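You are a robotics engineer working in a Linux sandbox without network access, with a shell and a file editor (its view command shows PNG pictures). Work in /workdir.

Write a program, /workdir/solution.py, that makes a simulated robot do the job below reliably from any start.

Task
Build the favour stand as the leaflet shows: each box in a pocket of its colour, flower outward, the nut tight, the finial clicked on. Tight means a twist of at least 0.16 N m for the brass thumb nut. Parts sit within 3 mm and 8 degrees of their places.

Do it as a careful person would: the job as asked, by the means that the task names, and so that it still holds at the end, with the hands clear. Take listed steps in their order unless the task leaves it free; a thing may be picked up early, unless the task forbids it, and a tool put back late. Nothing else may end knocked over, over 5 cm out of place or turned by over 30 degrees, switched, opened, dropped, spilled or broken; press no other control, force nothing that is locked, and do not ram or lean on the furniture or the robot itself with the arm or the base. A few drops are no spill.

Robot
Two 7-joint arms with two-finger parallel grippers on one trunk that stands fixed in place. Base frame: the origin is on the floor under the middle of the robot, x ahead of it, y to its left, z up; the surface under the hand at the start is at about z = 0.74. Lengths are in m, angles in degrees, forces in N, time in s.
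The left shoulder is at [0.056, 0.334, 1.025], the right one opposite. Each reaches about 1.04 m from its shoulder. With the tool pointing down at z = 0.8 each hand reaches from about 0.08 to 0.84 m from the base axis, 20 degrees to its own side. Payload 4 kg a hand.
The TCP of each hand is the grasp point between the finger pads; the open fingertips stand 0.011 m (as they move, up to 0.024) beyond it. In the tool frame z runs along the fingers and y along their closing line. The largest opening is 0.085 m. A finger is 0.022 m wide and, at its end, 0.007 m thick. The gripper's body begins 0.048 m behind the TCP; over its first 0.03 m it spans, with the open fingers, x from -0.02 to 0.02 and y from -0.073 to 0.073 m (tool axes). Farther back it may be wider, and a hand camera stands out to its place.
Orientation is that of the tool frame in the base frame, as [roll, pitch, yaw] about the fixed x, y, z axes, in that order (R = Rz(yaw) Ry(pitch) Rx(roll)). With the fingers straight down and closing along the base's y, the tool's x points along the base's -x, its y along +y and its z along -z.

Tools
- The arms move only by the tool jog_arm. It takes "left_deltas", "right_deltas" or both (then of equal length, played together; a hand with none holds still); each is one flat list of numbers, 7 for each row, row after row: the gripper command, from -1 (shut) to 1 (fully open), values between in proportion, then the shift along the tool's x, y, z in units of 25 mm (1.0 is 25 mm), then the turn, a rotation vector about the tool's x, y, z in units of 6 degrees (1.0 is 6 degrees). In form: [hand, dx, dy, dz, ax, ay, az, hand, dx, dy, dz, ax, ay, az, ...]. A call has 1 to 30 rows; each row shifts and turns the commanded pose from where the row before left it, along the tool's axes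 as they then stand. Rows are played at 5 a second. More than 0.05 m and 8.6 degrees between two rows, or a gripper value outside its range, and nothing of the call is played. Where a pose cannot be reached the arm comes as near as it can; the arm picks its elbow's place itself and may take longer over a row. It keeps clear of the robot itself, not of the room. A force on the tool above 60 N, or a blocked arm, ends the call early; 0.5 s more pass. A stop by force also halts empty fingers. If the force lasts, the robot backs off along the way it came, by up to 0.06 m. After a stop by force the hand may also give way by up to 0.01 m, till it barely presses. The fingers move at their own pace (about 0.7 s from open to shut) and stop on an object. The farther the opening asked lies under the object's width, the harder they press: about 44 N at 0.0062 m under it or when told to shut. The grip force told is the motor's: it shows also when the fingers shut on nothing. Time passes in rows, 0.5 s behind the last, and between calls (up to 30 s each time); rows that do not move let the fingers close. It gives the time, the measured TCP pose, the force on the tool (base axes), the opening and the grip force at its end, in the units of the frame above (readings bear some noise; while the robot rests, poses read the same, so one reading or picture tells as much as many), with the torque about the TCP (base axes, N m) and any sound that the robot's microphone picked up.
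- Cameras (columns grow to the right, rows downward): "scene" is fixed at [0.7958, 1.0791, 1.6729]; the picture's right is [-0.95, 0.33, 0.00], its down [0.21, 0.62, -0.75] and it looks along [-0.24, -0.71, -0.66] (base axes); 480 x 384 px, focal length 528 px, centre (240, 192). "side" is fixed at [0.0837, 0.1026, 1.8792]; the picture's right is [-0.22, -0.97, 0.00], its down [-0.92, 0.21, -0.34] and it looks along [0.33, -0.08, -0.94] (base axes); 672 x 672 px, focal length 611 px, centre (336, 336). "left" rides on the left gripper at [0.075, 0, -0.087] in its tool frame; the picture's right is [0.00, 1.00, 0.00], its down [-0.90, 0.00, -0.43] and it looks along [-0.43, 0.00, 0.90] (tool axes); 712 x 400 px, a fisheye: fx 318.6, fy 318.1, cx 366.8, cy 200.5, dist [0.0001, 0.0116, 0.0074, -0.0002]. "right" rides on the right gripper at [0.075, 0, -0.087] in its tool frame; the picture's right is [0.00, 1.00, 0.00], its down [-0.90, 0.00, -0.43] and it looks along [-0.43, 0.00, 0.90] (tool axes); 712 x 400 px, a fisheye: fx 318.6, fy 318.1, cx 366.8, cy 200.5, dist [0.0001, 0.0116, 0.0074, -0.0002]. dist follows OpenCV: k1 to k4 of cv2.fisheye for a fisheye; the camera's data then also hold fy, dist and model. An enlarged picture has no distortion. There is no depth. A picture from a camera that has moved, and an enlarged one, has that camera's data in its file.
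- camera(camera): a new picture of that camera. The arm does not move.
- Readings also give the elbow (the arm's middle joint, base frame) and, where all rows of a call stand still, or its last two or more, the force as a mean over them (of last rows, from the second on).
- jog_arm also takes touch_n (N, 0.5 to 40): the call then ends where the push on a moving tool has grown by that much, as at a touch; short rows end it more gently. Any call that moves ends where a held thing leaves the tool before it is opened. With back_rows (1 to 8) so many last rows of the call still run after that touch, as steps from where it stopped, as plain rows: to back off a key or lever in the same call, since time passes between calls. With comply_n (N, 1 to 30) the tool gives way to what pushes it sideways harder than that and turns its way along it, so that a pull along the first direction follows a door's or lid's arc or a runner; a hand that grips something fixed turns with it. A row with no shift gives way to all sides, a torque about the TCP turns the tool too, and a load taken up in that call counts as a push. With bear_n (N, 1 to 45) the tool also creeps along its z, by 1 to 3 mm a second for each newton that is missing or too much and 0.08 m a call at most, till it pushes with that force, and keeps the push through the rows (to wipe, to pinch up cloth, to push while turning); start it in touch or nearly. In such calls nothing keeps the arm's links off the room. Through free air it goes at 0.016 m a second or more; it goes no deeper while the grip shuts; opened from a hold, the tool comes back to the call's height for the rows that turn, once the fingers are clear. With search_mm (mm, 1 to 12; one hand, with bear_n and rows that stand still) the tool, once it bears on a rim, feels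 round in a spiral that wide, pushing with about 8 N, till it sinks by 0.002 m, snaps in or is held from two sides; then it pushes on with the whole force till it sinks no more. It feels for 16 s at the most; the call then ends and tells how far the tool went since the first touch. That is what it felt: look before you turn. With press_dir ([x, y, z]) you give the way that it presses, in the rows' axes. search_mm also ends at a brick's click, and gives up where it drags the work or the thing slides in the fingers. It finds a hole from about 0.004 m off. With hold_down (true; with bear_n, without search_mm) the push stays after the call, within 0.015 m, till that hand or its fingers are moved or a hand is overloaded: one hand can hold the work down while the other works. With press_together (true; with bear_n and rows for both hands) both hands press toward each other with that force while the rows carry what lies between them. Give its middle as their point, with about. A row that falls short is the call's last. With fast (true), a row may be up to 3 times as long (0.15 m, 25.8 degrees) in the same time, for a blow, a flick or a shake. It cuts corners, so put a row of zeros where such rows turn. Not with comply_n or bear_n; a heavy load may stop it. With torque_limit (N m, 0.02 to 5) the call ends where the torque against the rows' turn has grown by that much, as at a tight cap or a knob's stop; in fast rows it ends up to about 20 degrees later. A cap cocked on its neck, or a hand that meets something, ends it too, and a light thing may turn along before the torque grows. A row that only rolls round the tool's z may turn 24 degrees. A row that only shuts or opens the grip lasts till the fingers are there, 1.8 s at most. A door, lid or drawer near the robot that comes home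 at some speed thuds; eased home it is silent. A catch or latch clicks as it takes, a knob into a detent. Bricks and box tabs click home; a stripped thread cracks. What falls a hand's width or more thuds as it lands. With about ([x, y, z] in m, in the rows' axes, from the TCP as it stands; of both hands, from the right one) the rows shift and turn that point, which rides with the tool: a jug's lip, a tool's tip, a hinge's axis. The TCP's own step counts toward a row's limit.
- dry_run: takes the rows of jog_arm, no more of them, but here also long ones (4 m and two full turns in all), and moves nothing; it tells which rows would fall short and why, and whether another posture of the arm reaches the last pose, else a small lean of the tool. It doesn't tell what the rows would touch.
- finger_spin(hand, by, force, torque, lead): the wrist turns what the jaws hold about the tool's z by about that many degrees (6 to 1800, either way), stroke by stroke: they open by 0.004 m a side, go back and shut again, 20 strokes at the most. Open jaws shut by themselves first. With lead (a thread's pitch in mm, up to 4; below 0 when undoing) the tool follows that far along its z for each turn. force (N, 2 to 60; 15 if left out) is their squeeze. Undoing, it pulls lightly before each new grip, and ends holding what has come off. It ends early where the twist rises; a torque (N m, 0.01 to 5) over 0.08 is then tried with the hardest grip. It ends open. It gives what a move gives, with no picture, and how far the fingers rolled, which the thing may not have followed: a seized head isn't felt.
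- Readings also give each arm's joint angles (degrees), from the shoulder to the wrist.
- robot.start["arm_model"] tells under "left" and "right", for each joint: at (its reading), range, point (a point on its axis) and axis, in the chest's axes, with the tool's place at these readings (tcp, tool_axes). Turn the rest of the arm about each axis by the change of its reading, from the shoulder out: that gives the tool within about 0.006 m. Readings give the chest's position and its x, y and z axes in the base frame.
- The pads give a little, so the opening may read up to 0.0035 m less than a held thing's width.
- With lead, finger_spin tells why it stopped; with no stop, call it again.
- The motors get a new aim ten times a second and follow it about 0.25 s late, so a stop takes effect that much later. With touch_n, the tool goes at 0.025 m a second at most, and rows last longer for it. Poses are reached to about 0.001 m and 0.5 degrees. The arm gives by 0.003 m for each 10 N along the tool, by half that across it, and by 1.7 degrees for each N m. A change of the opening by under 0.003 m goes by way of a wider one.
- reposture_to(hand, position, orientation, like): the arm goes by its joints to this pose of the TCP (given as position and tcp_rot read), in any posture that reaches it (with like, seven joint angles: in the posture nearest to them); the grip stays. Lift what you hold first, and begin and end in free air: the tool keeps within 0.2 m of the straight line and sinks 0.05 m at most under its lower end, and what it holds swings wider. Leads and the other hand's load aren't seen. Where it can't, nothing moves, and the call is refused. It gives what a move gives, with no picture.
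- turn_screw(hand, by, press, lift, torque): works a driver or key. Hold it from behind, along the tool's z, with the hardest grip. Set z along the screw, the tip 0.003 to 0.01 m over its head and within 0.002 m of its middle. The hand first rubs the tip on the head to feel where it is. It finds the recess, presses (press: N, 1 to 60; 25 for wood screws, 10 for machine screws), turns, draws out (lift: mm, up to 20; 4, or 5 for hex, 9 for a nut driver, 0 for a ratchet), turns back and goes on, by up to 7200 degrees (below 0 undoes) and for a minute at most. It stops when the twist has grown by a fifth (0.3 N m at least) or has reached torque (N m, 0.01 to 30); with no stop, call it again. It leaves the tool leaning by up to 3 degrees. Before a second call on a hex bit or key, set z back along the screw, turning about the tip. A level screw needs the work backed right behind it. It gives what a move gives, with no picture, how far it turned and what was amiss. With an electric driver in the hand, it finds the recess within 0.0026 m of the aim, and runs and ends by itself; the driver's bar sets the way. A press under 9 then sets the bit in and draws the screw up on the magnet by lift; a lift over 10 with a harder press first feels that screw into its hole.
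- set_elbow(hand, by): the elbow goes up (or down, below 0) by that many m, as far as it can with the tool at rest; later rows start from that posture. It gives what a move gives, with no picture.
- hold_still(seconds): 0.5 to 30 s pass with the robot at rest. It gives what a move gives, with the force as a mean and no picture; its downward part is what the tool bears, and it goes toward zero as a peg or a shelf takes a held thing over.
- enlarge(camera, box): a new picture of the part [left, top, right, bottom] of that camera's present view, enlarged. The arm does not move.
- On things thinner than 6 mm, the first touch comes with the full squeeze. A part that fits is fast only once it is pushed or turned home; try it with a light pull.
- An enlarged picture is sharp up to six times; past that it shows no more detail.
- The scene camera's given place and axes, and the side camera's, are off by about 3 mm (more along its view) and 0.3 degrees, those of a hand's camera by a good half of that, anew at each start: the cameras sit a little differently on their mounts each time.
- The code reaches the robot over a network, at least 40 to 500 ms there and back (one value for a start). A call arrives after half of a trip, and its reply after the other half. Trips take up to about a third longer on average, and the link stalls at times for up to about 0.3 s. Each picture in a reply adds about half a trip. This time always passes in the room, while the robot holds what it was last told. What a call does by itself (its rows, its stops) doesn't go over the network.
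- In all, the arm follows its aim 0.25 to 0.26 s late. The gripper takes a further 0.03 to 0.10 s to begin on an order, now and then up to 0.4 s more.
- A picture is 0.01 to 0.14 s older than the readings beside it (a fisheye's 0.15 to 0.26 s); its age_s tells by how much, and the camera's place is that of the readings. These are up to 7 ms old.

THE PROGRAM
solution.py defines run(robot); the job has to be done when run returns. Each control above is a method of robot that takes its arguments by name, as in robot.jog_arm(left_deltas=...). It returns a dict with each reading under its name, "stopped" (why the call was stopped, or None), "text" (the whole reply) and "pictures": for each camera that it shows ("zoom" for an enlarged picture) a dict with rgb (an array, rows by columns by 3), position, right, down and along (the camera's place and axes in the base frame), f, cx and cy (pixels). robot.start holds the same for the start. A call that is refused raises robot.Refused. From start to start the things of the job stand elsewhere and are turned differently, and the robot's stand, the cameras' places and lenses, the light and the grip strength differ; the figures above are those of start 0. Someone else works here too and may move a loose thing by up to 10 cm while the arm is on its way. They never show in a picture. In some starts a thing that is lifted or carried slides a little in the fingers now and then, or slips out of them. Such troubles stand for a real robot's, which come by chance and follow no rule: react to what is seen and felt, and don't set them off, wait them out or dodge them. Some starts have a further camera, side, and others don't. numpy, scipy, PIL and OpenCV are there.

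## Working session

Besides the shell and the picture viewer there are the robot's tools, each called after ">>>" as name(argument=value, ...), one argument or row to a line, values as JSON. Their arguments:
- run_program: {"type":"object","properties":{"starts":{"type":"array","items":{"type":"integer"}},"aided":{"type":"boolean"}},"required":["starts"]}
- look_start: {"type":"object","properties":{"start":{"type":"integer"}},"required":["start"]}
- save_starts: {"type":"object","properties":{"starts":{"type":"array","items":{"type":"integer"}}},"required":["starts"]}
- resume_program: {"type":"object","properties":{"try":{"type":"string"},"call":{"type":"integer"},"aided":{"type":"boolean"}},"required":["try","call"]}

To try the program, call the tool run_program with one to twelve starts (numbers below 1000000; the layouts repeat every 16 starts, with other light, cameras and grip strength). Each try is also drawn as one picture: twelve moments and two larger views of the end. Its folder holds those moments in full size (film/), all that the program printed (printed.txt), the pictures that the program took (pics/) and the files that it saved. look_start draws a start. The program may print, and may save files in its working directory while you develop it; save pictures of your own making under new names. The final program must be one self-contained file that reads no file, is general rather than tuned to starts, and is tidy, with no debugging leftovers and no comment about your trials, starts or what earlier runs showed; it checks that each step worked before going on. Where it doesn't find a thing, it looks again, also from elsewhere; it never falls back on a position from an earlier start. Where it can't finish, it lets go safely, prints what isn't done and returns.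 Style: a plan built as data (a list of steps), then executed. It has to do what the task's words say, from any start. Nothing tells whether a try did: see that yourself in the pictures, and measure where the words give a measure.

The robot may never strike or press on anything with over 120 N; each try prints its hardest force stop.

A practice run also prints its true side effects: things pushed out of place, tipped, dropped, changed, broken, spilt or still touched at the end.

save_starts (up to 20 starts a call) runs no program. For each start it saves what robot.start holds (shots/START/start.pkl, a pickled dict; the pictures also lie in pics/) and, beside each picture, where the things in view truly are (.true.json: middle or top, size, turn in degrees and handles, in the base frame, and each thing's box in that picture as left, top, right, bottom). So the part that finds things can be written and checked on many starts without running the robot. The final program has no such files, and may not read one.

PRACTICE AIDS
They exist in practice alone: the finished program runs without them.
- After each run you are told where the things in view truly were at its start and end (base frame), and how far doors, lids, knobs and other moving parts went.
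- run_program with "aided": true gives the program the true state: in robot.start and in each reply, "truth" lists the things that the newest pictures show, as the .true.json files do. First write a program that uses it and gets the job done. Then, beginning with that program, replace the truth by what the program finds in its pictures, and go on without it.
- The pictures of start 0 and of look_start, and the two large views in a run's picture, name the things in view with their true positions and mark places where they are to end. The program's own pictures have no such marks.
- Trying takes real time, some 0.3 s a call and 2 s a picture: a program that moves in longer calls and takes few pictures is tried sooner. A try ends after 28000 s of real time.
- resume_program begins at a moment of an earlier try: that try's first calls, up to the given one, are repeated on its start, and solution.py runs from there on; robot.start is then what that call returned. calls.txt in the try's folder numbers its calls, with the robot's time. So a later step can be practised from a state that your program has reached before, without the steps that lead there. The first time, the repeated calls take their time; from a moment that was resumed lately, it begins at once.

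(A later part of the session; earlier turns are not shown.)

```bash
cd /workdir; cat src/30_vision.py src/35_finding.py
```

```text
# ---------------------------------------------------------------------------- pictures

TABLE_TOP, BOARD_TOP = 0.74, 0.748
BOARD_HALF = np.array([0.158, 0.44])

# How much a pixel has each colour, from its brightness and its red and blue relative to white.
COLOURS = {
    "blue": lambda light, red, blue: ramp(blue - 0.5 * red.clip(min=0), 0.04, 0.21),
    "mint": lambda light, red, blue: ramp(-red - blue.clip(min=0), 0.02, 0.16),
    "pink": lambda light, red, blue: ramp(np.minimum(red + blue, 1.3 * red), 0.08, 0.3),
    "board": lambda light, red, blue: ramp(-blue, 0.04, 0.12),
    "wood": lambda light, red, blue: ramp(-blue, 0.18, 0.29),
    "brass": lambda light, red, blue: ramp(-blue, 0.35, 0.8),
    "dark": lambda light, red, blue: -2 * light,
}


class Camera:
    """What has been learnt about a hand camera."""

    def __init__(self):
        self.mount = np.eye(4)   # its true pose in its given pose
        self.white = np.zeros(2)


class View:
    """A picture, with the parts of the robot that stand in its way."""

    def __init__(self, picture, camera, screen):
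        self.picture, self.camera, self.screen = picture, camera, screen
        u, _, v = np.linalg.svd(np.column_stack([picture[a] for a in ("right", "down", "along")]))
        self.given = frame(picture["position"], u @ v)
        self.tone = np.log(cv2.GaussianBlur(picture["rgb"].astype(np.float32), (0, 0), 0.6) + 8)
        self.tint = cv2.GaussianBlur(self.tone[..., ::2] - self.tone[..., 1:2], (0, 0), 0.6)
        self.size = np.array(self.tone.shape[1::-1])
        self.masks = {}

    @property
    def pose(self):
        return self.given @ self.camera.mount

    @property
    def eye(self):
        return self.pose[:3, 3]

    def pixel_size(self, point):
        return norm(point - self.eye) / self.picture["f"]

    def project(self, points):
        picture, pose = self.picture, self.pose
        local = (points - pose[:3, 3]) @ pose[:3, :3]
        if picture.get("model") == "fisheye":
            radius = np.hypot(local[..., 0], local[..., 1]) + 1e-9
            off_axis = np.arctan2(radius, local[..., 2])
            bent = off_axis * np.polyval([*picture["dist"][::-1], 1], off_axis ** 2)
            scale = np.where(off_axis < 1.08, bent, 9) / radius
        else:
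            scale = 1 / np.maximum(local[..., 2], 1e-4)
        focal = np.array([picture["f"], picture.get("fy", picture["f"])])
        return local[..., :2] * scale[..., None] * focal + [picture["cx"] - 0.5, picture["cy"] - 0.5]

    def mask(self, colour):
        if colour not in self.masks:
            red, blue = np.moveaxis(self.tint - self.camera.white, -1, 0)
            red = np.where(self.tone[..., 0] > 5.43, red.clip(min=0), red)  # where it is clipped
            self.masks[colour] = COLOURS[colour](self.tone[..., 1], red, blue).astype(np.float32)
        return self.masks[colour]

    def sees(self, points, solids=()):
        """Which points are in the picture, and neither behind the robot nor behind the solids."""
        pixels, eye = self.project(points), self.eye
        seen = np.all((pixels > 2) & (pixels < self.size - 3), axis=-1)
        middle = points.mean(0)
        ray, spread = unit(middle - eye), norm(points - middle, axis=1).max() + 0.003
        for solid in (*self.screen, *solids):
            offset = solid.centre - eye
            if offset @ offset - (offset @ ray) ** 2 < (solid.radius + spread) ** 2:
                seen &= ~solid.hides(eye, points, 0.0012)
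        return seen

    def paint(self, solids, grow):
        """A picture that is 1 where the solids are, grown by so many pixels."""
        image = np.zeros(self.tone.shape[:2], np.uint8)
        for solid in solids:
            pixels = self.project(solid.corners if solid.radius < 0.04 else solid.skin(0.03))
            pixels = pixels[np.all(abs(pixels - self.size / 2) < self.size, axis=1)]
            if len(pixels):
                cv2.fillConvexPoly(image, cv2.convexHull(pixels.round().astype(np.int32)), 1)
        return cv2.dilate(image, np.ones((2 * grow + 1,) * 2, np.uint8))

    @property
    def clear(self):
        """A picture that is 1 where the room is seen."""
        if "clear" not in self.masks:
            rows, columns = np.indices(self.tone.shape[:2])
            lit = np.hypot(columns - self.picture["cx"], rows - self.picture["cy"])
            free = (lit < 1.1 * self.picture["f"]) & (self.paint(self.screen, 2) == 0)
            self.masks["clear"] = free.astype(np.float32)
        return self.masks["clear"]


def sample(image, pixels):
    """The image at an array (rows, columns, 2) of pixel positions; 0 outside."""
    return cv2.remap(image, pixels.astype(np.float32), None, cv2.INTER_LINEAR)


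def grid(xs, ys, z):
    return np.stack(np.broadcast_arrays(xs[:, None], ys[None, :], z), axis=-1)


def balance_white(views):
    """Sets a camera's white from the table: the commonest tint there that is not far from grey."""
    points = grid(np.arange(0.3, 0.9, 0.005), np.arange(-0.55, 0.55, 0.005), TABLE_TOP)
    bins, counts = np.arange(-0.3025, 0.3, 0.005), 0.01
    for view in views:
        pixels = view.project(points)
        tone = sample(view.tone, pixels)
        usable = (sample(view.clear, pixels) > 0.99) & (tone.min(-1) > 4.4) & (tone.max(-1) < 5.55)
        counts += np.histogram2d(*sample(view.tint, pixels)[usable].T, (bins, bins))[0]
        view.masks.clear()
    tints = grid(bins[1:], bins[1:], 0)[..., :2] - 0.0025
    likely = cv2.GaussianBlur(counts, (0, 0), 3) * np.exp(-0.5 * (norm(tints, axis=2) / 0.1) ** 2)
    views[0].camera.white = tints[np.unravel_index(likely.argmax(), likely.shape)]


# ---------------------------------------------------------------------------- fitting models

STEP = -np.arange(-4, 5) * np.exp(-np.arange(-4, 5) ** 2 / 8)
STEP /= STEP[STEP > 0].sum()

# For each point of a model's edges: the normal, how far along it the picture has that edge,
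# how distinct it is there, and the size of a pixel.
Matches = namedtuple("Matches", "points normals offsets contrast pixel")


def match_edges(thing, view, solids, reach):
    """Looks for the edges of a thing within reach of where they should be."""
    eye, rotation = view.eye, thing.pose[:3, :3]
    edges = thing.kind.edges(apply(inv(thing.pose), eye))
    colours = np.concatenate([[group.colour] * len(group.points) for group in edges])
    points, tangents, outward = (np.vstack([group[i] for group in edges]) @ rotation.T
                                 for i in (1, 2, 3))
    points += thing.pose[:3, 3]
    seen = view.sees(points, solids)
    if seen.sum() < 4:
        return None
    colours, points = colours[seen], points[seen]
    normals = unit(np.cross(tangents[seen], points - eye))
    normals *= np.sign(np.sum(normals * outward[seen], axis=1))[:, None]
    pixel = view.pixel_size(thing.middle)
    reach = max(reach, 2 * pixel)
    offsets = np.arange(-16, 17) * max(reach / 8, 0.5 * pixel)
    start = view.project(points)
    rate = (view.project(points + 1e-4 * normals) - start) / 1e-4
    pixels = start[:, None] + offsets[:, None] * rate[:, None]

    def steps(profiles):
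        return np.lib.stride_tricks.sliding_window_view(profiles, len(STEP), axis=1) @ STEP

    profiles = np.zeros(pixels.shape[:2])
    for colour in set(colours):
        profiles[colours == colour] = sample(view.mask(colour), pixels[colours == colour])
    change = norm(steps(sample(view.tone, pixels)), axis=2)
    strength = np.tanh(steps(profiles).clip(min=0)) + 0.5 * change / (change + 0.3)
    offsets, rows = offsets[4:-4], np.arange(len(points))
    best = np.argmax((strength * np.exp(-0.5 * (offsets / reach) ** 2))[:, 1:-1], axis=1) + 1
    before, peak, after = (strength[rows, best + i] for i in (-1, 0, 1))
    between = np.clip((after - before) / np.maximum(4 * peak - 2 * before - 2 * after, 1e-6), -1, 1)
    return Matches(points, normals, offsets[best] + between * (offsets[1] - offsets[0]), peak,
                   np.full(len(points), pixel))


def slopes(matches, axes):
    """How the edge points move along their normals with a small twist in the given axes."""
    normals = matches.normals @ axes[:3, :3]
    return np.hstack([normals, np.cross(apply(inv(axes), matches.points), normals)])


def weights(matches, reach):
    noise = np.hypot(0.8 * matches.pixel, 0.0002)
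    misfit = matches.offsets / np.maximum(noise, reach / 2.5)
    return ramp(matches.contrast, 0.1, 0.7) / (1 + misfit ** 2) ** 2 / noise ** 2


def support(matches):
    """The share of the edge points that the pictures confirm, weighted by how well they show."""
    close = abs(matches.offsets) < np.hypot(1.2 * matches.pixel, 0.0007)
    return np.average(close * ramp(matches.contrast, 0.15, 0.45), weights=1 / matches.pixel)


def stiffness(shifts, turns):
    return 1 / np.array([*shifts, *np.radians(turns)]) ** 2


# The rigid motion that was found, how well the pictures then agree, and from how many edge points.
Fit = namedtuple("Fit", "motion support count")
COARSE, FINE = (0.008, 0.005, 0.003, 0.002, 0.001), (0.003, 0.002, 0.001, 0.0006)


def fit(things, views, others, axes, shifts, turns, reaches=COARSE):
    """Moves things, as one body, till their edges lie on those in the pictures.

    shifts and turns tell how far off the things are expected to be, along and about the axes.
    """
    prior = np.append(stiffness(shifts, turns), 1 / 0.3 ** 2)
    step, motion, matches = np.zeros(7), np.eye(4), None
    solids = [solid for thing in others for solid in thing.solids]
    for reach in (*reaches, reaches[-1]):
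        moved = [Thing(thing.kind, motion @ thing.pose, thing.built) for thing in things]
        bodies = [(thing, solid) for thing in moved for solid in thing.solids]
        screens = [solid for thing in moved for solid in thing.screen]
        found = []
        for thing in moved:
            hiding = solids + screens + [solid for other, solid in bodies if other is not thing]
            found += filter(None, (match_edges(thing, view, hiding, reach) for view in views))
        if not found:
            return Fit(np.eye(4), 0.0, 0)
        matches = Matches(*map(np.concatenate, zip(*found)))
        # The last unknown is how many pixels all edges seem to lie outside their true places.
        jacobian = np.column_stack([slopes(matches, axes), matches.pixel])
        matches = matches._replace(offsets=matches.offsets - step[6] * matches.pixel)
        for scale in (2.5, 1):
            weighted = jacobian.T * weights(matches, reach * scale)
            change = np.linalg.solve(weighted @ jacobian + np.diag(prior),
                                     weighted @ matches.offsets - prior * step)
            matches = matches._replace(offsets=matches.offsets - jacobian @ change)
            step += change
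        motion = axes @ twist(step) @ inv(axes)
    return Fit(motion, support(matches), len(matches.points))


def calibrate(base, views):
    """Finds the base and the true mounts of the cameras together, from views all round it."""
    cameras = list({view.camera: None for view in views})
    prior = np.concatenate([stiffness([0.01, 0.01, 0.0005], [0.05, 0.05, 5])]
                           + [stiffness([0.0015] * 3, [0.15] * 3)] * len(cameras))
    axes, mounts, step = base.pose, [camera.mount for camera in cameras], np.zeros(len(prior))
    for reach in (0.005, 0.003, *FINE):
        normal, gradient = np.diag(prior), -prior * step
        for view in views:
            matches = match_edges(base, view, base.screen, reach)
            if matches:
                jacobian = np.zeros((len(matches.points), len(prior)))
                first = 6 + 6 * cameras.index(view.camera)
                jacobian[:, :6] = slopes(matches, axes)
                jacobian[:, first:first + 6] = -slopes(matches, view.pose)
                weighted = jacobian.T * weights(matches, reach)
                normal += weighted @ jacobian
                gradient += weighted @ matches.offsets
        step += np.linalg.solve(normal, gradient)
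        base.pose = axes @ twist(step)
        for camera, mount, own in zip(cameras, mounts, step[6:].reshape(-1, 6)):
            camera.mount = mount @ twist(own)


# ---------------------------------------------------------------------------- finding things

CELL = 0.004
XS, YS = np.arange(0.12, 1.0, CELL), np.arange(-0.9, 0.8, CELL)
LEAFLET_LEAN = 0.555  # how far the leaflet leans back for its height


def patches_of(things, colour):
    return [solid.at(thing.pose) for thing in things for own, solid in thing.kind.patches if own == colour]


def evidence(view, colour, known):
    """For each pixel: how much it has the colour (-1 to 1), and whether it counts at all.

    Pixels that known things explain, or may hide, do not count.
    """
    alike = patches_of(known, colour)
    tall = [solid for thing in known if not isinstance(thing.kind, Plate) for solid in thing.solids]
    mask = view.mask(colour)
    counts = view.clear * (1 - view.paint(alike, 2)) * (1 - view.paint(tall, 1) * (mask < 0.5))
    return np.dstack([(2 * mask - 1) * counts, counts]).astype(np.float32)


def plan_view(views, images, z):
    """The evidence of all views together, on a level plane."""
    points = grid(XS, YS, z)
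    total = sum(sample(image, view.project(points)) for view, image in zip(views, images))
    return total[..., 0] / (total[..., 1] + 0.5)


def stencil(polygons, radius):
    """Polygons drawn around the middle of a square of cells."""
    middle = int(radius / CELL) + 1
    image = np.zeros((2 * middle + 1,) * 2, np.float32)
    for corners in polygons:
        cells = np.round((corners[:, 1::-1] / CELL + middle) * 16).astype(np.int32)
        cv2.fillConvexPoly(image, cv2.convexHull(cells), 1.0, shift=4)
    return image


def best_place(responses):
    """The position and yaw at which a dict of plan views, one for each yaw, is highest."""
    yaw = max(responses, key=lambda key: responses[key].max())
    row, column = np.unravel_index(responses[yaw].argmax(), responses[yaw].shape)
    return shift(XS[row], YS[column]) @ turn("z", yaw)


def correlate(image, kernel):
    return cv2.filter2D(image, -1, kernel, borderType=cv2.BORDER_CONSTANT)


def find_board(views):
    """The middle of the board: a pale wooden rectangle with white all round it."""
    seen = plan_view(views, [evidence(view, "board", []) for view in views], BOARD_TOP)
    inner, edge, outer = (stencil([block(*np.outer(BOARD_HALF + grow, (-1, 1)), (0, 1)).corners], 0.48)
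                          for grow in (-0.025, 0, 0.025))
    return best_place({0: correlate(seen, 2 * edge - inner - outer)})[:3, 3]


def find_leaflet(views, board):
    """The pose of the leaflet's lower edge: the leaning plane on which the views' print agrees."""
    prints = []
    for view in views:
        light = view.tone[..., 1]
        detail = cv2.GaussianBlur(light, (0, 0), 1.5) - cv2.GaussianBlur(light, (0, 0), 5)
        prints.append(np.tanh(12 * detail) * cv2.erode(view.clear, np.ones((15, 15))))
    agreement = 0
    for height in np.arange(0.03, 0.2, 0.008):
        points = grid(XS + LEAFLET_LEAN * height, YS, TABLE_TOP + height)
        seen = np.array([sample(image, view.project(points)) for view, image in zip(views, prints)])
        agreement += seen.sum(0) ** 2 - (seen ** 2).sum(0)
    agreement *= (XS > board[0] + BOARD_HALF[0])[:, None] & (abs(YS - board[1]) < 0.66)
    edge = block((-0.002, 0.002), (-0.21, 0.21), (0, 1))
    return best_place({yaw: correlate(agreement, stencil([edge.at(turn("z", yaw)).corners], 0.22))
                       for yaw in range(-40, 41, 2)})


def refit(thing, views, others, shifts, turns, reaches=COARSE):
    """A copy of the thing, fitted to the views, and how well they support it."""
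    result = fit([thing], views, others, frame(thing.middle), shifts, turns, reaches)
    return Thing(thing.kind, result.motion @ thing.pose, thing.built), result.support * (result.count >= 10)


def find_plate(kind, views, known, heights):
    images = {colour: [evidence(view, colour, known) for view in views] for colour, _ in kind.patches}
    found = []
    for z in heights:
        seen = {colour: plan_view(views, images[colour], z + kind.floor) + 1 for colour in images}
        responses = dict.fromkeys(range(0, 90, 5), 0)
        for yaw, colour in itertools.product(responses, seen):
            pockets = stencil([solid.at(turn("z", yaw)).corners
                               for own, solid in kind.patches if own == colour], 0.13)
            responses[yaw] += correlate(seen[colour], pockets - cv2.blur(pockets, (9, 9)))
        guess = Thing(kind, shift(z=z) @ best_place(responses))
        tilt = 0.05 if kind is BASE else 6
        found.append(refit(guess, views, known, (0.006, 0.006, tilt / 1000 + 0.0005), (tilt, tilt, 5)))
    plate, agreed = max(found, key=lambda pair: pair[1])
    return plate if agreed > (0.3 if kind is BASE else 0.65) else None


def leans(kind, tumbled):
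    """The ways a kind may lean: as it rests, or any way at all."""
    sides = yaws(360 if kind.is_round else 45)
    anyhow = [turn("y", lean) @ side for lean in (30, 60, 90, 120, 150) for side in sides]
    return anyhow if tumbled else kind.rests


def guesses(kinds, centre, views, images, tumbled):
    """For each kind and lean, the pose near a point whose silhouettes cover the most of the colour."""
    span = np.arange(-0.016, 0.017, 0.002)
    places = centre + np.array(list(itertools.product(span, span, 1.5 * span)))
    windows = []
    for view, image in zip(views, images):
        middle, pixel = view.project(centre), view.pixel_size(centre)
        half = int(0.08 / pixel)
        window = sample(image, middle + np.indices((2 * half + 1,) * 2).T - half)
        if window[half - 10:half + 11, half - 10:half + 11, 1].mean() > 0.4:
            windows.append((pixel, view, window[..., 0].copy(), view.project(places) - middle + half))
    windows = sorted(windows, key=lambda entry: entry[0])[:6]

    def best_cover(kind, attitude):
        cover, attitude = np.zeros(len(places), np.float32), attitude @ frame(-kind.middle)
        for pixel, view, window, spots in windows:
            reach = int(1.3 * kind.radius / pixel) + 1
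            shape = np.zeros((2 * reach + 1,) * 2, np.float32)
            for solid in kind.solids:
                corners = view.project(np.vstack([centre, centre + apply(attitude, solid.corners)]))
                corners = np.round((corners[1:] - corners[0] + reach) * 16).astype(np.int32)
                cv2.fillConvexPoly(shape, cv2.convexHull(corners), 1.0, shift=4)
            response = cv2.matchTemplate(window, shape, cv2.TM_CCORR)
            cover += sample(response, spots[None] - reach)[0] * pixel
        return cover.max(), Thing(kind, frame(places[cover.argmax()]) @ attitude)

    scored = [max((best_cover(kind, yaw @ lean)
                   for yaw in yaws(360 if kind.is_round and lean[2, 2] > 0.99 else 15)), key=itemgetter(0))
              for kind in kinds for lean in leans(kind, tumbled)]
    return [thing for cover, thing in sorted(scored, key=itemgetter(0), reverse=True) if cover > 0]


def colour_share(thing, views, others):
    """How much of what is seen of a thing has its colour; None if too little is seen."""
    solids = [solid for other in others for solid in other.solids]
    shares = []
    for view in views:
        solid = thing.kind.solids[-1].at(thing.pose)
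        points = solid.centre + 0.7 * outline("", solid, view.eye).outward
        points = points[view.sees(points, solids)]
        if len(points):
            shares += list(sample(view.mask(thing.kind.colour), view.project(points)[None])[0])
    return np.mean(shares) if len(shares) >= 10 else None


def face_flower(box, views, others):
    """Turns a box's pose about if the views show its flower on the other slope."""
    solids = [solid for other in others for solid in other.solids]
    score = 0
    for sign, face in ((1, box.pose @ Box.flower), (-1, box.pose @ turn("z", 180) @ Box.flower)):
        points = apply(face, np.vstack([circle(0.004, 0.002, 8), circle(0.014, 0, 8)]))
        for view in views:
            facing = unit(view.eye - face[:3, 3]) @ face[:3, 2]
            if facing > 0.15 and view.sees(points[:8], solids).all():
                colours = norm(sample(view.tint, view.project(points)[None])[0] - view.camera.white, axis=1)
                paleness = 1 - colours[:8].mean() / np.median(colours[8:])
                score += sign * np.clip(paleness - 0.3, -0.3, 0.3) * (facing / view.pixel_size(face[:3, 3])) ** 2
    if score < 0:
        box.pose = box.pose @ turn("z", 180)
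    return score >= 0


def settle(thing, agreed, views, others):
    """The thing laid flat on the table or the board, if the views agree as well with that."""
    kind, up = thing.kind, thing.pose[2, :3]
    ups = [(flip @ yaw)[:3, :3] @ rest[2, :3]
           for rest, flip, yaw in itertools.product(kind.rests[:2], kind.flips, kind.turns)]
    resting = min(ups, key=lambda other: angle(up, other))
    level = Rotation.align_vectors([0, 0, 1], thing.pose[:3, :3] @ resting)[0].as_matrix()
    pose = frame(thing.middle, level @ thing.pose[:3, :3]) @ frame(-kind.middle)
    lowest = apply(pose, kind.skin)[:, 2].min()
    top = min((TABLE_TOP, BOARD_TOP), key=lambda z: abs(z - lowest))
    if angle(up, resting) < 20 and abs(top - lowest) < 0.005:
        flat = refit(Thing(kind, shift(z=top - lowest) @ pose), views, others,
                     (0.004, 0.004, 0.0002), (0.05, 0.05, 8), FINE)
        if flat[1] > agreed - 0.04:
            return flat
    return thing, agreed


def find_in_hand(thing, tool, view, others):
    """A copy of a held thing, which may have slid between the pads, and how well the view supports it."""
    pads = tool @ shift(z=0.012)
    tilts = 0.05 if thing.kind is FINIAL else 1  # its round head hides how it leans
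    # Its edges cannot be made out in front of its own colour.
    for patch in patches_of(others, thing.kind.colour):
        view.screen.append(Solid(view.eye + 0.05 * (patch.corners - view.eye) / norm(patch.centre - view.eye)))

    def fitted(pose, shifts, pitch, reaches):
        guess = Thing(thing.kind, pose)
        result = fit([guess], [view], [], pads, (shifts, 0.001, shifts), (1, tilts * pitch, 2), reaches)
        return Thing(thing.kind, result.motion @ pose), result.support

    seen, agreed = fitted(thing.pose, 0.0015, 3, COARSE[1:])
    if agreed < (0.75 if isinstance(thing.kind, Box) else 0.88):
        slides = itertools.product((0, -0.007, 0.007), (0, -0.007, 0.007), (0, -6, 6, -13, 13, -24, 24))
        slid = max((fitted(pads @ shift(x, 0, z) @ turn("y", tilts * pitch) @ inv(pads) @ thing.pose,
                           0.002, 4, COARSE[1:]) for x, z, pitch in slides), key=itemgetter(1))
        if slid[1] > agreed + 0.08:
            seen, agreed = slid
    if isinstance(thing.kind, Box):
        face_flower(seen, [view], [])
        return seen, agreed
    return fitted(seen.pose, 0.004, 12, (0.002, 0.001, 0.0005, 0.0003))


def identify(kinds, centre, views, images, known):
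    """The loose thing of one of the kinds that lies at a point, and how sure that is."""
    best, agreed, merit = None, 0, 0
    for tumbled in (False, True):
        for guess in guesses(kinds, centre, views, images, tumbled)[:4]:
            thing, score = refit(guess, views, known, [0.006] * 3, [15] * 3)
            upright = abs(thing.pose[2, 2]) > 0.94
            if score + 0.04 * upright > merit:
                best, agreed, merit = thing, score, score + 0.04 * upright
        if best is None or agreed > 0.85:
            break
    if best is None or (colour_share(best, views, known) or 0) < 0.45:
        return None, 0
    return settle(best, agreed, views, known)


def find_loose(wanted, views, known, area):
    """Looks for parts of one colour; wanted tells how many of each kind are to be found."""
    colour, found = next(iter(wanted)).colour, []
    heights = np.array([0.748, 0.76, 0.775, 0.79, 0.81, 0.835, 0.86, 0.885, 0.91, 0.935])
    images = [evidence(view, colour, known) for view in views]
    votes = np.dstack([cv2.GaussianBlur(plan_view(views, images, z), (0, 0), 1.8) for z in heights])
    peaks = np.argwhere((votes == maximum_filter(votes, (9, 9, 5))) & (votes > 0))
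    rows, columns, levels = peaks[np.argsort(-votes[tuple(peaks.T)])].T
    centres = np.column_stack([XS[rows], YS[columns], heights[levels].clip(min=0.76)])
    for centre in centres[np.min([part.distance(centres) for part in area], axis=0) <= 0][:14]:
        if any(norm(centre - thing.middle) < 0.025 for thing, _ in found):
            continue
        others = known + [thing for thing, _ in found]
        thing, agreed = identify(list(wanted), centre, views, images, others)
        if agreed > 0.6 and all(norm(thing.middle - other.middle) > 0.018 for other in others):
            found.append((thing, agreed))
            images = [evidence(view, colour, others + [thing]) for view in views]
    found.sort(key=lambda pair: -pair[1])
    return [thing for kind, count in wanted.items()
            for thing in [thing for thing, _ in found if thing.kind is kind][:count]]


def find_parts(views, known, area):
    """All loose parts of the kit that are not among the known things."""
    things = list(known)
    if not any(thing.kind is TIER for thing in things):
        things += filter(None, [find_plate(TIER, views, things, (0.745, 0.77, 0.8, 0.835, 0.87, 0.9))])
    for colour in ("brass", "blue", "mint", "pink", "wood"):
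        wanted = {kind: count - sum(thing.kind is kind for thing in things)
                  for kind, count in KIT.items() if kind.colour == colour}
        wanted = {kind: count for kind, count in wanted.items() if count}
        if wanted:
            things += find_loose(wanted, views, things, area)
    for thing in things[len(known):]:
        if isinstance(thing.kind, Box):
            face_flower(thing, views, [other for other in things if other is not thing])
    return things[len(known):]
```

```bash
cd /workdir; ls runs | tail -30; cat dev/lg dev/ctx; cat dev/hooks.py; cat dev/data.py
```

```text
013_start3
013_start4
013_start5
013_start6
013_start7
013_start8
013_start9
014_start14
014_start15
015_start0
015_start1
015_start3
016_start0
017_start1
018_start5
019_start34
019_start36
019_start37
019_start38
019_start39
019_start40
020_start38
021_start32
021_start41
021_start42
021_start43
021_start44
021_start45
021_start46
021_start47
#!/bin/bash
# lg RUN from to [v]: log lines between sim times; v = with calls
awk -v a=${2:-0} -v b=${3:-99999} '$1+0>=a && $1+0<=b' /workdir/runs/$1/log.txt | if [ -n "$4" ]; then grep -v ' pic '; else grep -vE '^[0-9]+ +(\.|pic) '; fi | sed -E 's/cpu [0-9.]+ //; s/, /,/g; s/ +/ /g' | cut -c1-${W:-170}
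#!/bin/bash
# ctx RUN pattern nbefore [nafter] [max]
grep -v ' pic ' /workdir/runs/$1/log.txt | grep -E -B${3:-5} -A${4:-0} -m${5:-9} "$2" | sed -E 's/\[-?[0-9]+, -?[0-9]+, -?[0-9]+, -?[0-9]+, -?[0-9]+, -?[0-9]+, -?[0-9]+\]//; s/cpu [0-9.]+ //; s/, /,/g; s/ +/ /g; s/stopped in row ([0-9]+) \([a-z]+ hand\): /STOP\1 /; s/the force on the tool changed by as much as was asked.*/touch/; s/Tz -?[0-9.]+ //; s/\[[0-9]+(,[0-9]+){6,}\]/[..]/' | cut -c1-${W:-150}


# ======================= DEV HOOKS (practice only) =======================
import pickle as _pk, time as _time, traceback as _tb, sys as _sys
_LOG = open('log.txt', 'w'); _N = [0]; _JOB = [None]
np.set_printoptions(precision=4, suppress=True, linewidth=200)
def log(*a):
    t = _JOB[0].link.readings['t'] if _JOB[0] else 0
    print(f'{t:.0f}', *a, file=_LOG, flush=True)
_print = print
def print(*a, **k):
    _print(*a, **k)
    if 'file' not in k: log('PRINT', *a)
def _r(x, n=1): return np.round(np.asarray(x, float), n).tolist()
def _state():
    j = _JOB[0]
    return dict(things=[(t.kind.name, t.pose.copy(), t.built) for t in j.things], board=j.board, room=[s.corners for s in j.room], twist=j.twist,
                arms={a.name: dict(mount=a.camera.mount, white=a.camera.white, hold=a.hold, opening=a.opening, parked=a.parked,
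                                   load=j.things.index(a.load) if a.load in j.things else None) for a in j.arms})
_call = Link.call; _CALLS = [0]
def _call2(self, control, **kw):
    try: r = _call(self, control, **kw)
    except self.robot.Refused as e:
        log('REFUSED', control, e); raise
    _CALLS[0] += 1
    if control not in ('camera', 'enlarge'):
        h = kw.get('hand') or ('left' if 'left_deltas' in kw else 'right')
        if control == 'hold_still': h = next((a.name for a in _JOB[0].arms if not a.parked), h)
        ex = {k: v for k, v in kw.items() if k in ('touch_n', 'bear_n', 'search_mm', 'torque_limit')}
        more = {k: v for k, v in r.items() if not k.startswith(('left', 'right', 'chest', 'stopped in')) and k not in ('t', 'text', 'pictures', 'truth', 'arm_model', 'stopped')}
        err = _r((np.array(r[h + '_position']) - kw['position']) * 1e3) if 'position' in kw else ''
        dq = int(abs(np.array(r[h + '_joint angles']) - kw['like']).max()) if 'like' in kw else ''
        log('   .', _CALLS[0], control[:4], h[0], len(kw.get(h + '_deltas', [])) // 7 or '', ex or '', r[h + '_position'], err, dq, [int(q) for q in r[h + '_joint angles']], 'F', r[h + '_contact_force'], 'Tz', r[h + '_ft_torque'][2], 'w', r[h + '_gripper_width'], r[h + '_gripper_force'], (r['stopped'] or '')[:90], more or '')
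    self.last_reply = r
    return r
Link.call = _call2
_view = Arm.view
def _view2(self, picture):
    v = _view(self, picture); v.id = _N[0]
    tag = [f.name for f in _tb.extract_stack() if f.name in vars(Job)][-2:]
    z = dict(picture, hand=self.name, tcp=self.pose, tag='/'.join(tag), width=self.width, call=_CALLS[0],
             truth=getattr(self.link, 'last_reply', self.link.readings).get('truth'), state=_state() if _JOB[0] else None)
    _pk.dump(z, open(f'z{_N[0]:03d}.pkl', 'wb')); _N[0] += 1
    log('   pic', v.id, z['tag'])
    return v
Arm.view = _view2
_init = Job.__init__
def _init2(self, robot):
    _pk.dump({k: v for k, v in robot.start.items()}, open('start.pkl', 'wb')); _init(self, robot); _JOB[0] = self
Job.__init__ = _init2
def _desc(t): return f'{t.kind.name}{_r(t.middle, 4)}t{angle(t.pose[:3, 2], [0, 0, 1]):.1f}y{np.degrees(np.arctan2(t.pose[1, 1], t.pose[0, 1])):.0f}'
_fit = fit; _QUIET = [0]
def fit(things, views, others, axes, shifts, turns, reaches=COARSE):
    r = _fit(things, views, others, axes, shifts, turns, reaches)
    if not _QUIET[0]:
        d = inv(axes) @ r.motion @ axes
        log('   fit', things[0].kind.name, len(things), [v.id for v in views], 'd', _r(d[:3, 3] * 1e3, 2), _r(rotation_between(np.eye(4), d)), 'sup', round(r.support, 2), r.count)
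    return r
_fh = find_in_hand
def find_in_hand(thing, tool, view, others):
    _QUIET[0] = 1; r = _fh(thing, tool, view, others); _QUIET[0] = 0
    pads = tool @ shift(z=0.012); m = inv(pads) @ r[0].pose @ inv(thing.pose) @ pads
    log('   hand', thing.kind.name, view.id, _r(m[:3, 3] * 1e3), _r(rotation_between(np.eye(4), m)), 'sup', round(r[1], 2)); return r
_fp = find_parts
def find_parts(*a):
    _QUIET[0] = 1; t0 = _time.process_time(); r = _fp(*a); _QUIET[0] = 0
    log('FOUND', len(r), f'cpu {_time.process_time() - t0:.1f}', ' '.join(_desc(t) for t in r)); return r
def _wrap(name, show=lambda self, a, r: ''):
    f = getattr(Job, name)
    def g(self, *a):
        t0 = _time.process_time(); r = f(self, *a); log(name.upper(), f'cpu {_time.process_time() - t0:.1f}', show(self, a, r)); return r
    setattr(Job, name, g)
_wrap('choose', lambda s, a, r: f'{r[0].arm.name} {_desc(r[0].thing)} grasp {[id(g) for g in r[0].thing.kind.grasps+r[0].thing.kind.rough_grasps].index(id(r[0].grasp))} cost {r[0].cost:.1f} open {r[0].opening} -> {_r(r[1][:3, 3], 3)} {r[2]}')
_wrap('pick_up', lambda s, a, r: f'{r} {_desc(a[0].thing)}')
_wrap('seat_load', lambda s, a, r: f'{r}')
_wrap('lower', lambda s, a, r: f'{r} err {_r((a[0].load.pose - a[2])[:3, 3] * 1e3, 2)}')
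_wrap('confirm', lambda s, a, r: f'{_desc(a[1])} misfit {_r(min(misfit(a[1], s.built(a[2].parent)[0].pose @ x) for x in a[2].seats) * np.array([1e3, 1]))}')
_wrap('set_aside')
_run = run
def run(robot):
    try: _run(robot)
    except Exception:
        log('CRASH', _tb.format_exc()); _print('CRASH', _tb.format_exc()[-400:])
    if _JOB[0]: log('END', ' '.join(_desc(t) for t in _JOB[0].things))
SETBACKS = 7
import sys,pickle,glob,time,json; sys.path.insert(0,'/workdir/dev')
from vz import *
for f in sorted(glob.glob('/workdir/src/[1-6]*.py')): exec(compile(open(f).read(),f,'exec'))
KINDS={k.name:k for k in KIT}
def zload(d,i): return pickle.load(open(f'/workdir/runs/{d}/z{i:03d}.pkl','rb'))
def mkview(z,cams=None,i=0):
    h=z['hand']
    if cams is None:
        c=Camera(); c.mount=z['state']['arms'][h]['mount']; c.white=z['state']['arms'][h]['white']
    else: c=cams[h]
    v=View(z,c,[s.at(z['tcp']) for s in fingers(z['width']+0.005*bool(z['state'] and z['state']['arms'][h]['load'] is not None))]); v.tag=z['tag']; v.hand=h; v.id=i; return v
def state_things(z): return [Thing(KINDS[n],p,b) for n,p,b in z['state']['things']]
def load(d,cams=None,ids=None):
    cams=cams or {'left':Camera(),'right':Camera()}; V=[]; T={}
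    for f in sorted(glob.glob(f'/workdir/runs/{d}/z*.pkl')):
        i=int(f[-7:-4])
        if ids is not None and i not in ids: continue
        z=pickle.load(open(f,'rb'))
        V.append(mkview(z,cams,i))
        for t in z.get('truth') or []: T[(t['name'],tuple(np.round(t['centre'],2)))]=t
    return V,list(T.values()),cams
def truth(layout):
    T={}
    for f in glob.glob(f'/workdir/shots/{layout}/pics/*.true.json')+glob.glob(f'/workdir/shots/{layout+16}/pics/*.true.json'):
        j=json.load(open(f))
        for t in (j if isinstance(j,list) else j['things']):
            if not any(o['name']==t['name'] and norm(np.subtract(o['centre'],t['centre']))<0.01 for o in T.values()): T[len(T)]=t
    return list(T.values())
def survey_dir(n): return sorted(glob.glob(f'/workdir/runs/01[234]_start{n}'))[-1].split('/')[-1]
def prepared(n):
    """views of the first sweep, calibrated, with base and board"""
    V,T,cams=load(survey_dir(n),ids=range(18)); wide=[v for v in V if 'circle' not in v.tag][:12]; close=[v for v in V if 'circle' in v.tag]
    for h in cams: balance_white([v for v in wide if v.hand==h])
    board=find_board(wide); base=find_plate(BASE,wide,[],[BOARD_TOP]); base.built=True
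    calibrate(base,wide+close)
    return wide,close,board,base,truth(n)
def kind_of(name):
    return next(k for k in KIT if all(w in name for w in k.name.split()))
def draw(v,things,im=None,col=(0,255,0),scale=1):
    im=cv2.resize(v.picture['rgb'],None,fx=scale,fy=scale,interpolation=cv2.INTER_CUBIC) if im is None else im
    for t in things:
        for e in t.kind.edges(apply(inv(t.pose),v.eye)):
            for p in (v.project(apply(t.pose,e.points))+0.5)*scale-0.5 if len(e.points) else []:
                if abs(p).max()<9999: cv2.circle(im,tuple((p*16).astype(int)),14,col,-1,cv2.LINE_AA,4)
        if isinstance(t.kind,Box):
            p=(v.project(apply(t.pose@Box.flower,[0,0,0.002]))+0.5)*scale
            if abs(p).max()<9999: cv2.circle(im,tuple(p.astype(int)),2,(255,0,0),-1)
    return im
def compare(things,T,quiet=False):
    out=[]; used=set()
    for t in T:
        k=kind_of(t['name']); c=np.array(t['centre'])
        m=min([x for x in things if x.kind is k],key=lambda x:norm(x.middle-c),default=None)
        if m is None or norm(m.middle-c)>0.02: out.append(f'MISS {k.name} {c}'); continue
        used.add(id(m)); tilt=angle(m.pose[:3,2],[0,0,1]); e=(m.middle-c)*1e3; s=''
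        if not isinstance(k,(Box,Plate)): tilt=min(tilt,180-tilt)
        if isinstance(k,Box): dy=(np.degrees(np.arctan2(m.pose[1,1],m.pose[0,1]))-t['yaw']+180)%360-180
        elif isinstance(k,Plate): dy=(np.degrees(np.arctan2(m.pose[1,0],m.pose[0,0]))-t['yaw']+45)%90-45
        else: dy=0
        lim=6 if t['tilt'] else 2.5
        if norm(e)>lim or abs(dy)>(8 if t['tilt'] else 4) or abs(tilt-t['tilt'])>4: out.append(f"{k.name}{c[:2]} e{e.round(1)} dyaw{dy:.0f} tilt{tilt:.0f}/{t['tilt']}")
    for x in things:
        if id(x) not in used: out.append(f"{x.kind.name} {x.middle.round(4)} t{angle(x.pose[:3,2],[0,0,1]):.0f}")
    return out
def quick(n):
    P=pickle.load(open('/workdir/tmp/prep.pkl','rb'))[n]; cams={}
    for h,(m,w) in P['cams'].items(): cams[h]=Camera(); cams[h].mount=m; cams[h].white=w
    V,T,_=load(survey_dir(n),cams,ids=range(12))
    return V,P['board'],Thing(BASE,P['base'],True),truth(n)
def drawm(v,t,solids=(),reach=0.001,im=None):
    im=v.picture['rgb'].copy() if im is None else im
    m=match_edges(t,v,list(solids),reach)
    if m:
        ok=(abs(m.offsets)<np.hypot(1.2*m.pixel,0.0007))*ramp(m.contrast,0.15,0.45)
        for p,q,o in zip(v.project(m.points),v.project(m.points+m.normals*m.offsets[:,None]),ok):
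            col=(int(255*(1-o)),int(255*o),0)
            cv2.line(im,tuple(p.round().astype(int)),tuple(q.round().astype(int)),(0,0,255),1); cv2.circle(im,tuple(p.round().astype(int)),2,col,-1)
    return im
```

```bash
cd /workdir; ls runs/021_start43 | head -20; ls runs/021_start43 | wc -l; cat runs/021_start43/printed.txt | cut -c1-200 | head -40; dev/lg 021_start43 0 140 | cut -c1-220 | head -90
```

```text
calls.txt
film
film.png
log.txt
pics
printed.txt
solution.py
start.pkl
z000.pkl
z001.pkl
z002.pkl
z003.pkl
z004.pkl
z005.pkl
z006.pkl
z007.pkl
z008.pkl
z009.pkl
z010.pkl
z011.pkl
60
Looking again: the stand is not where it was.
Looking again: the blue box has left the fingers.
Looking again: the right arm has no free way.
Looking again: the right arm has no free way.
Looking again: the right arm has no free way.
Looking again: the right arm has no free way.
Looking again: the right arm has no free way.
While clearing up: the right arm has no free way.
Not done: four blue boxes in the blue pockets; four mint boxes in the mint pockets; the long pillar on the rod; the upper tier on the rod; the short collar on the rod; the nut on the stud; the nut tig
59 fit base 1 [4,5,6,7,8,9,10,11,12,13,14,15] d [1.07,1.79,2.52] [-0.0,-0.0,0.3] sup 0.48 1155
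99 FOUND 14 nut[0.3918,-0.2666,0.7533]t180.0y52 blue box[0.5203,0.0642,0.7712]t0.0y175 blue box[0.3418,-0.0796,0.771]t0.0y112 blue box[0.3767,0.3006,0.7677]t9.8y-139 blue
```

```bash
cd /workdir; W=900 dev/lg 021_start43 0 9999 | grep -v '^[0-9]* hand' | head -40; cat dev/zm.py; dev/py dev/zm.py runs/021_start43 3 600 4 6 8 11 13 16 17 18 19
```

```text
59 fit base 1 [4,5,6,7,8,9,10,11,12,13,14,15] d [1.07,1.79,2.52] [-0.0,-0.0,0.3] sup 0.48 1155
99 FOUND 14 nut[0.3918,-0.2666,0.7533]t180.0y52 blue box[0.5203,0.0642,0.7712]t0.0y175 blue box[0.3418,-0.0796,0.771]t0.0y112 blue box[0.3767,0.3006,0.7677]t9.8y-139 blue box[0.651,0.173,0.771]t0.0y111 mint box[0.3387,0.1901,0.7709]t0.0y-65 mint box[0.4551,0.3467,0.763]t0.0y-39 mint box[0.3801,0.1219,0.771]t0.0y-148 mint box[0.6363,0.2943,0.7698]t11.5y148 pink box[0.5254,0.1361,0.7701]t3.6y4 pink box[0.732,-0.347,0.7628]t6.4y178 pink box[0.3801,-0.3999,0.771]t0.0y26 finial[0.3471,-0.2049,0.7634]t0.0y103 short collar[0.3039,-0.5198,0.76]t0.0y90
177 fit base 1 [4,5,6,7,8,9,10,11,12,13,14,15,22,23,24,25,26,27,28,29,30,31,32,33] d [-0.02,-0.12,-0.0] [-0.0,-0.0,0.0] sup 0.48 2295
177 fit base 1 [4,5,6,7,8,9,10,11,12,13,14,15,22,23,24,25,26,27,28,29,30,31,32,33] d [-0.48,1.1,0.83] [0.0,-0.0,0.2] sup 0.48 2296
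177 fit base 1 [4,5,6,7,8,9,10,11,12,13,14,15,22,23,24,25,26,27,28,29,30,31,32,33] d [0.11,0.05,-0.0] [-0.0,-0.0,-0.0] sup 0.48 2296
177 FOUND 13 nut[0.3919,-0.266,0.7536]t0.0y91 blue box[0.5203,0.0643,0.7712]t0.0y175 blue box[0.3414,-0.0794,0.7705]t3.2y114 blue box[0.3765,0.3007,0.7672]t10.6y-138 blue box[0.651,0.173,0.771]t0.0y110 mint box[0.3388,0.1901,0.7709]t0.0y-64 mint box[0.4551,0.3467,0.763]t0.0y-40 mint box[0.3801,0.1221,0.771]t0.0y-148 mint box[0.6362,0.2943,0.7694]t12.3y148 pink box[0.5255,0.1363,0.7699]t3.4y4 pink box[0.3801,-0.3999,0.7709]t0.0y26 finial[0.3472,-0.2048,0.7635]t0.0y115 short collar[0.3043,-0.5206,0.7594]t5.5y89
247 fit base 1 [22,23,24,25,26,27,28,29,30,31,32,33,34,35,36,37,38,39,40,41,42,43,44,45] d [0.09,-0.01,-0.0] [-0.0,-0.0,0.0] sup 0.5 2302
247 fit base 1 [22,23,24,25,26,27,28,29,30,31,32,33,34,35,36,37,38,39,40,41,42,43,44,45] d [-0.42,1.18,0.8] [0.0,-0.0,0.2] sup 0.5 2304
247 fit base 1 [22,23,24,25,26,27,28,29,30,31,32,33,34,35,36,37,38,39,40,41,42,43,44,45] d [0.13,0.06,-0.0] [-0.0,-0.0,0.0] sup 0.5 2303
247 FOUND 13 nut[0.3922,-0.2659,0.7536]t0.0y90 blue box[0.5204,0.0642,0.7711]t0.0y175 blue box[0.3418,-0.0797,0.7704]t1.6y113 blue box[0.3767,0.3007,0.767]t10.6y-138 blue box[0.6511,0.173,0.7711]t0.0y110 mint box[0.339,0.1901,0.7709]t0.0y-64 mint box[0.4553,0.3467,0.763]t0.0y-40 mint box[0.3804,0.1221,0.771]t0.0y-149 mint box[0.6361,0.2944,0.7691]t12.8y148 pink box[0.5256,0.1366,0.7702]t2.1y5 pink box[0.3803,-0.3999,0.7709]t0.0y26 finial[0.3474,-0.2047,0.7634]t0.0y102 short collar[0.304,-0.5204,0.7592]t6.4y-34
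247 CHOOSE right blue box[0.3418,-0.0797,0.7704]t1.6y113 grasp 12 cost 1.2 open 0.062 -> [0.486,-0.141,0.763] True
282 fit blue box 1 [46] d [1.18,0.38,-0.43] [-1.4,3.7,-0.5] sup 0.85 28
282 fit blue box 1 [46] d [-0.84,-0.56,-0.02] [-0.0,-0.0,-0.5] sup 0.59 28
290 PICK_UP True blue box[0.3424,-0.081,0.8301]t4.0y113
299 fit base 1 [47] d [-1.39,-1.43,0.0] [0.0,0.0,-0.8] sup 0.45 39
299 PRINT Looking again: the stand is not where it was.
313 REFUSED reposture_to it found no way there; nothing moved
313 REFUSED reposture_to it found no way there; nothing moved
324 REFUSED reposture_to it found no way there; nothing moved
328 REFUSED reposture_to it found no way there; nothing moved
328 REFUSED reposture_to it found no way there; nothing moved
338 PRINT Looking again: the blue box has left the fingers.
338 PRINT Looking again: the right arm has no free way.
338 PRINT Looking again: the right arm has no free way.
338 PRINT Looking again: the right arm has no free way.
338 PRINT Looking again: the right arm has no free way.
338 PRINT Looking again: the right arm has no free way.
338 PRINT While clearing up: the right arm has no free way.
338 PRINT Not done: four blue boxes in the blue pockets; four mint boxes in the mint pockets; the long pillar on the rod; the upper tier on the rod; the short collar on the rod; the nut on the stud; the nut tight; four pink boxes in the pink pockets; the finial clicked on; a last look,and the hands clear.
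338 END base[0.5875,-0.1587,0.8393]t0.0y170 nut[0.3922,-0.2659,0.7536]t0.0y90 blue box[0.5204,0.0642,0.7711]t0.0y175 blue box[0.5888,-0.1743,1.1605]t64.1y101 blue box[0.3767,0.3007,0.767]t10.6y-138 blue box[0.6511,0.173,0.7711]t0.0y110 mint box[0.339,0.1901,0.7709]t0.0y-64 mint box[0.4553,0.3467,0.763]t0.0y-40 mint box[0.3804,0.1221,0.771]t0.0y-149 mint box[0.6361,0.2944,0.7691]t12.8y148 pink box[0.5256,0.1366,0.7702]t2.1y5 pink box[0.3803,-0.3999,0.7709]t0.0y26 finial[0.3474,-0.2047,0.7634]t0.0y102 short collar[0.304,-0.5204,0.7592]t6.4y-34
import pickle,sys,glob,numpy as np,cv2
from PIL import Image
def mont(ims,cols,size=None):
    if size: ims=[cv2.resize(i,(size,int(size*i.shape[0]/i.shape[1])),interpolation=cv2.INTER_AREA) for i in ims]
    H=max(i.shape[0] for i in ims);W=max(i.shape[1] for i in ims)
    ims=[np.pad(i,((0,H-i.shape[0]),(0,W-i.shape[1]),(0,0))) for i in ims]
    while len(ims)%cols: ims.append(np.zeros_like(ims[0]))
    return np.vstack([np.hstack(ims[i:i+cols]) for i in range(0,len(ims),cols)])
if __name__=='__main__':
    d=sys.argv[1]; cols=int(sys.argv[2]); size=int(sys.argv[3]); ims=[]
    for k in sys.argv[4:]:
        z=pickle.load(open(f'{d}/z{int(k):03d}.pkl','rb')); im=z['rgb'].copy()
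        cv2.putText(im,f"{k} {z.get('tag','')}",(5,25),0,0.8,(255,0,0),2); ims.append(im)
    Image.fromarray(mont(ims,cols,size)).save('tmp/m.png')
```

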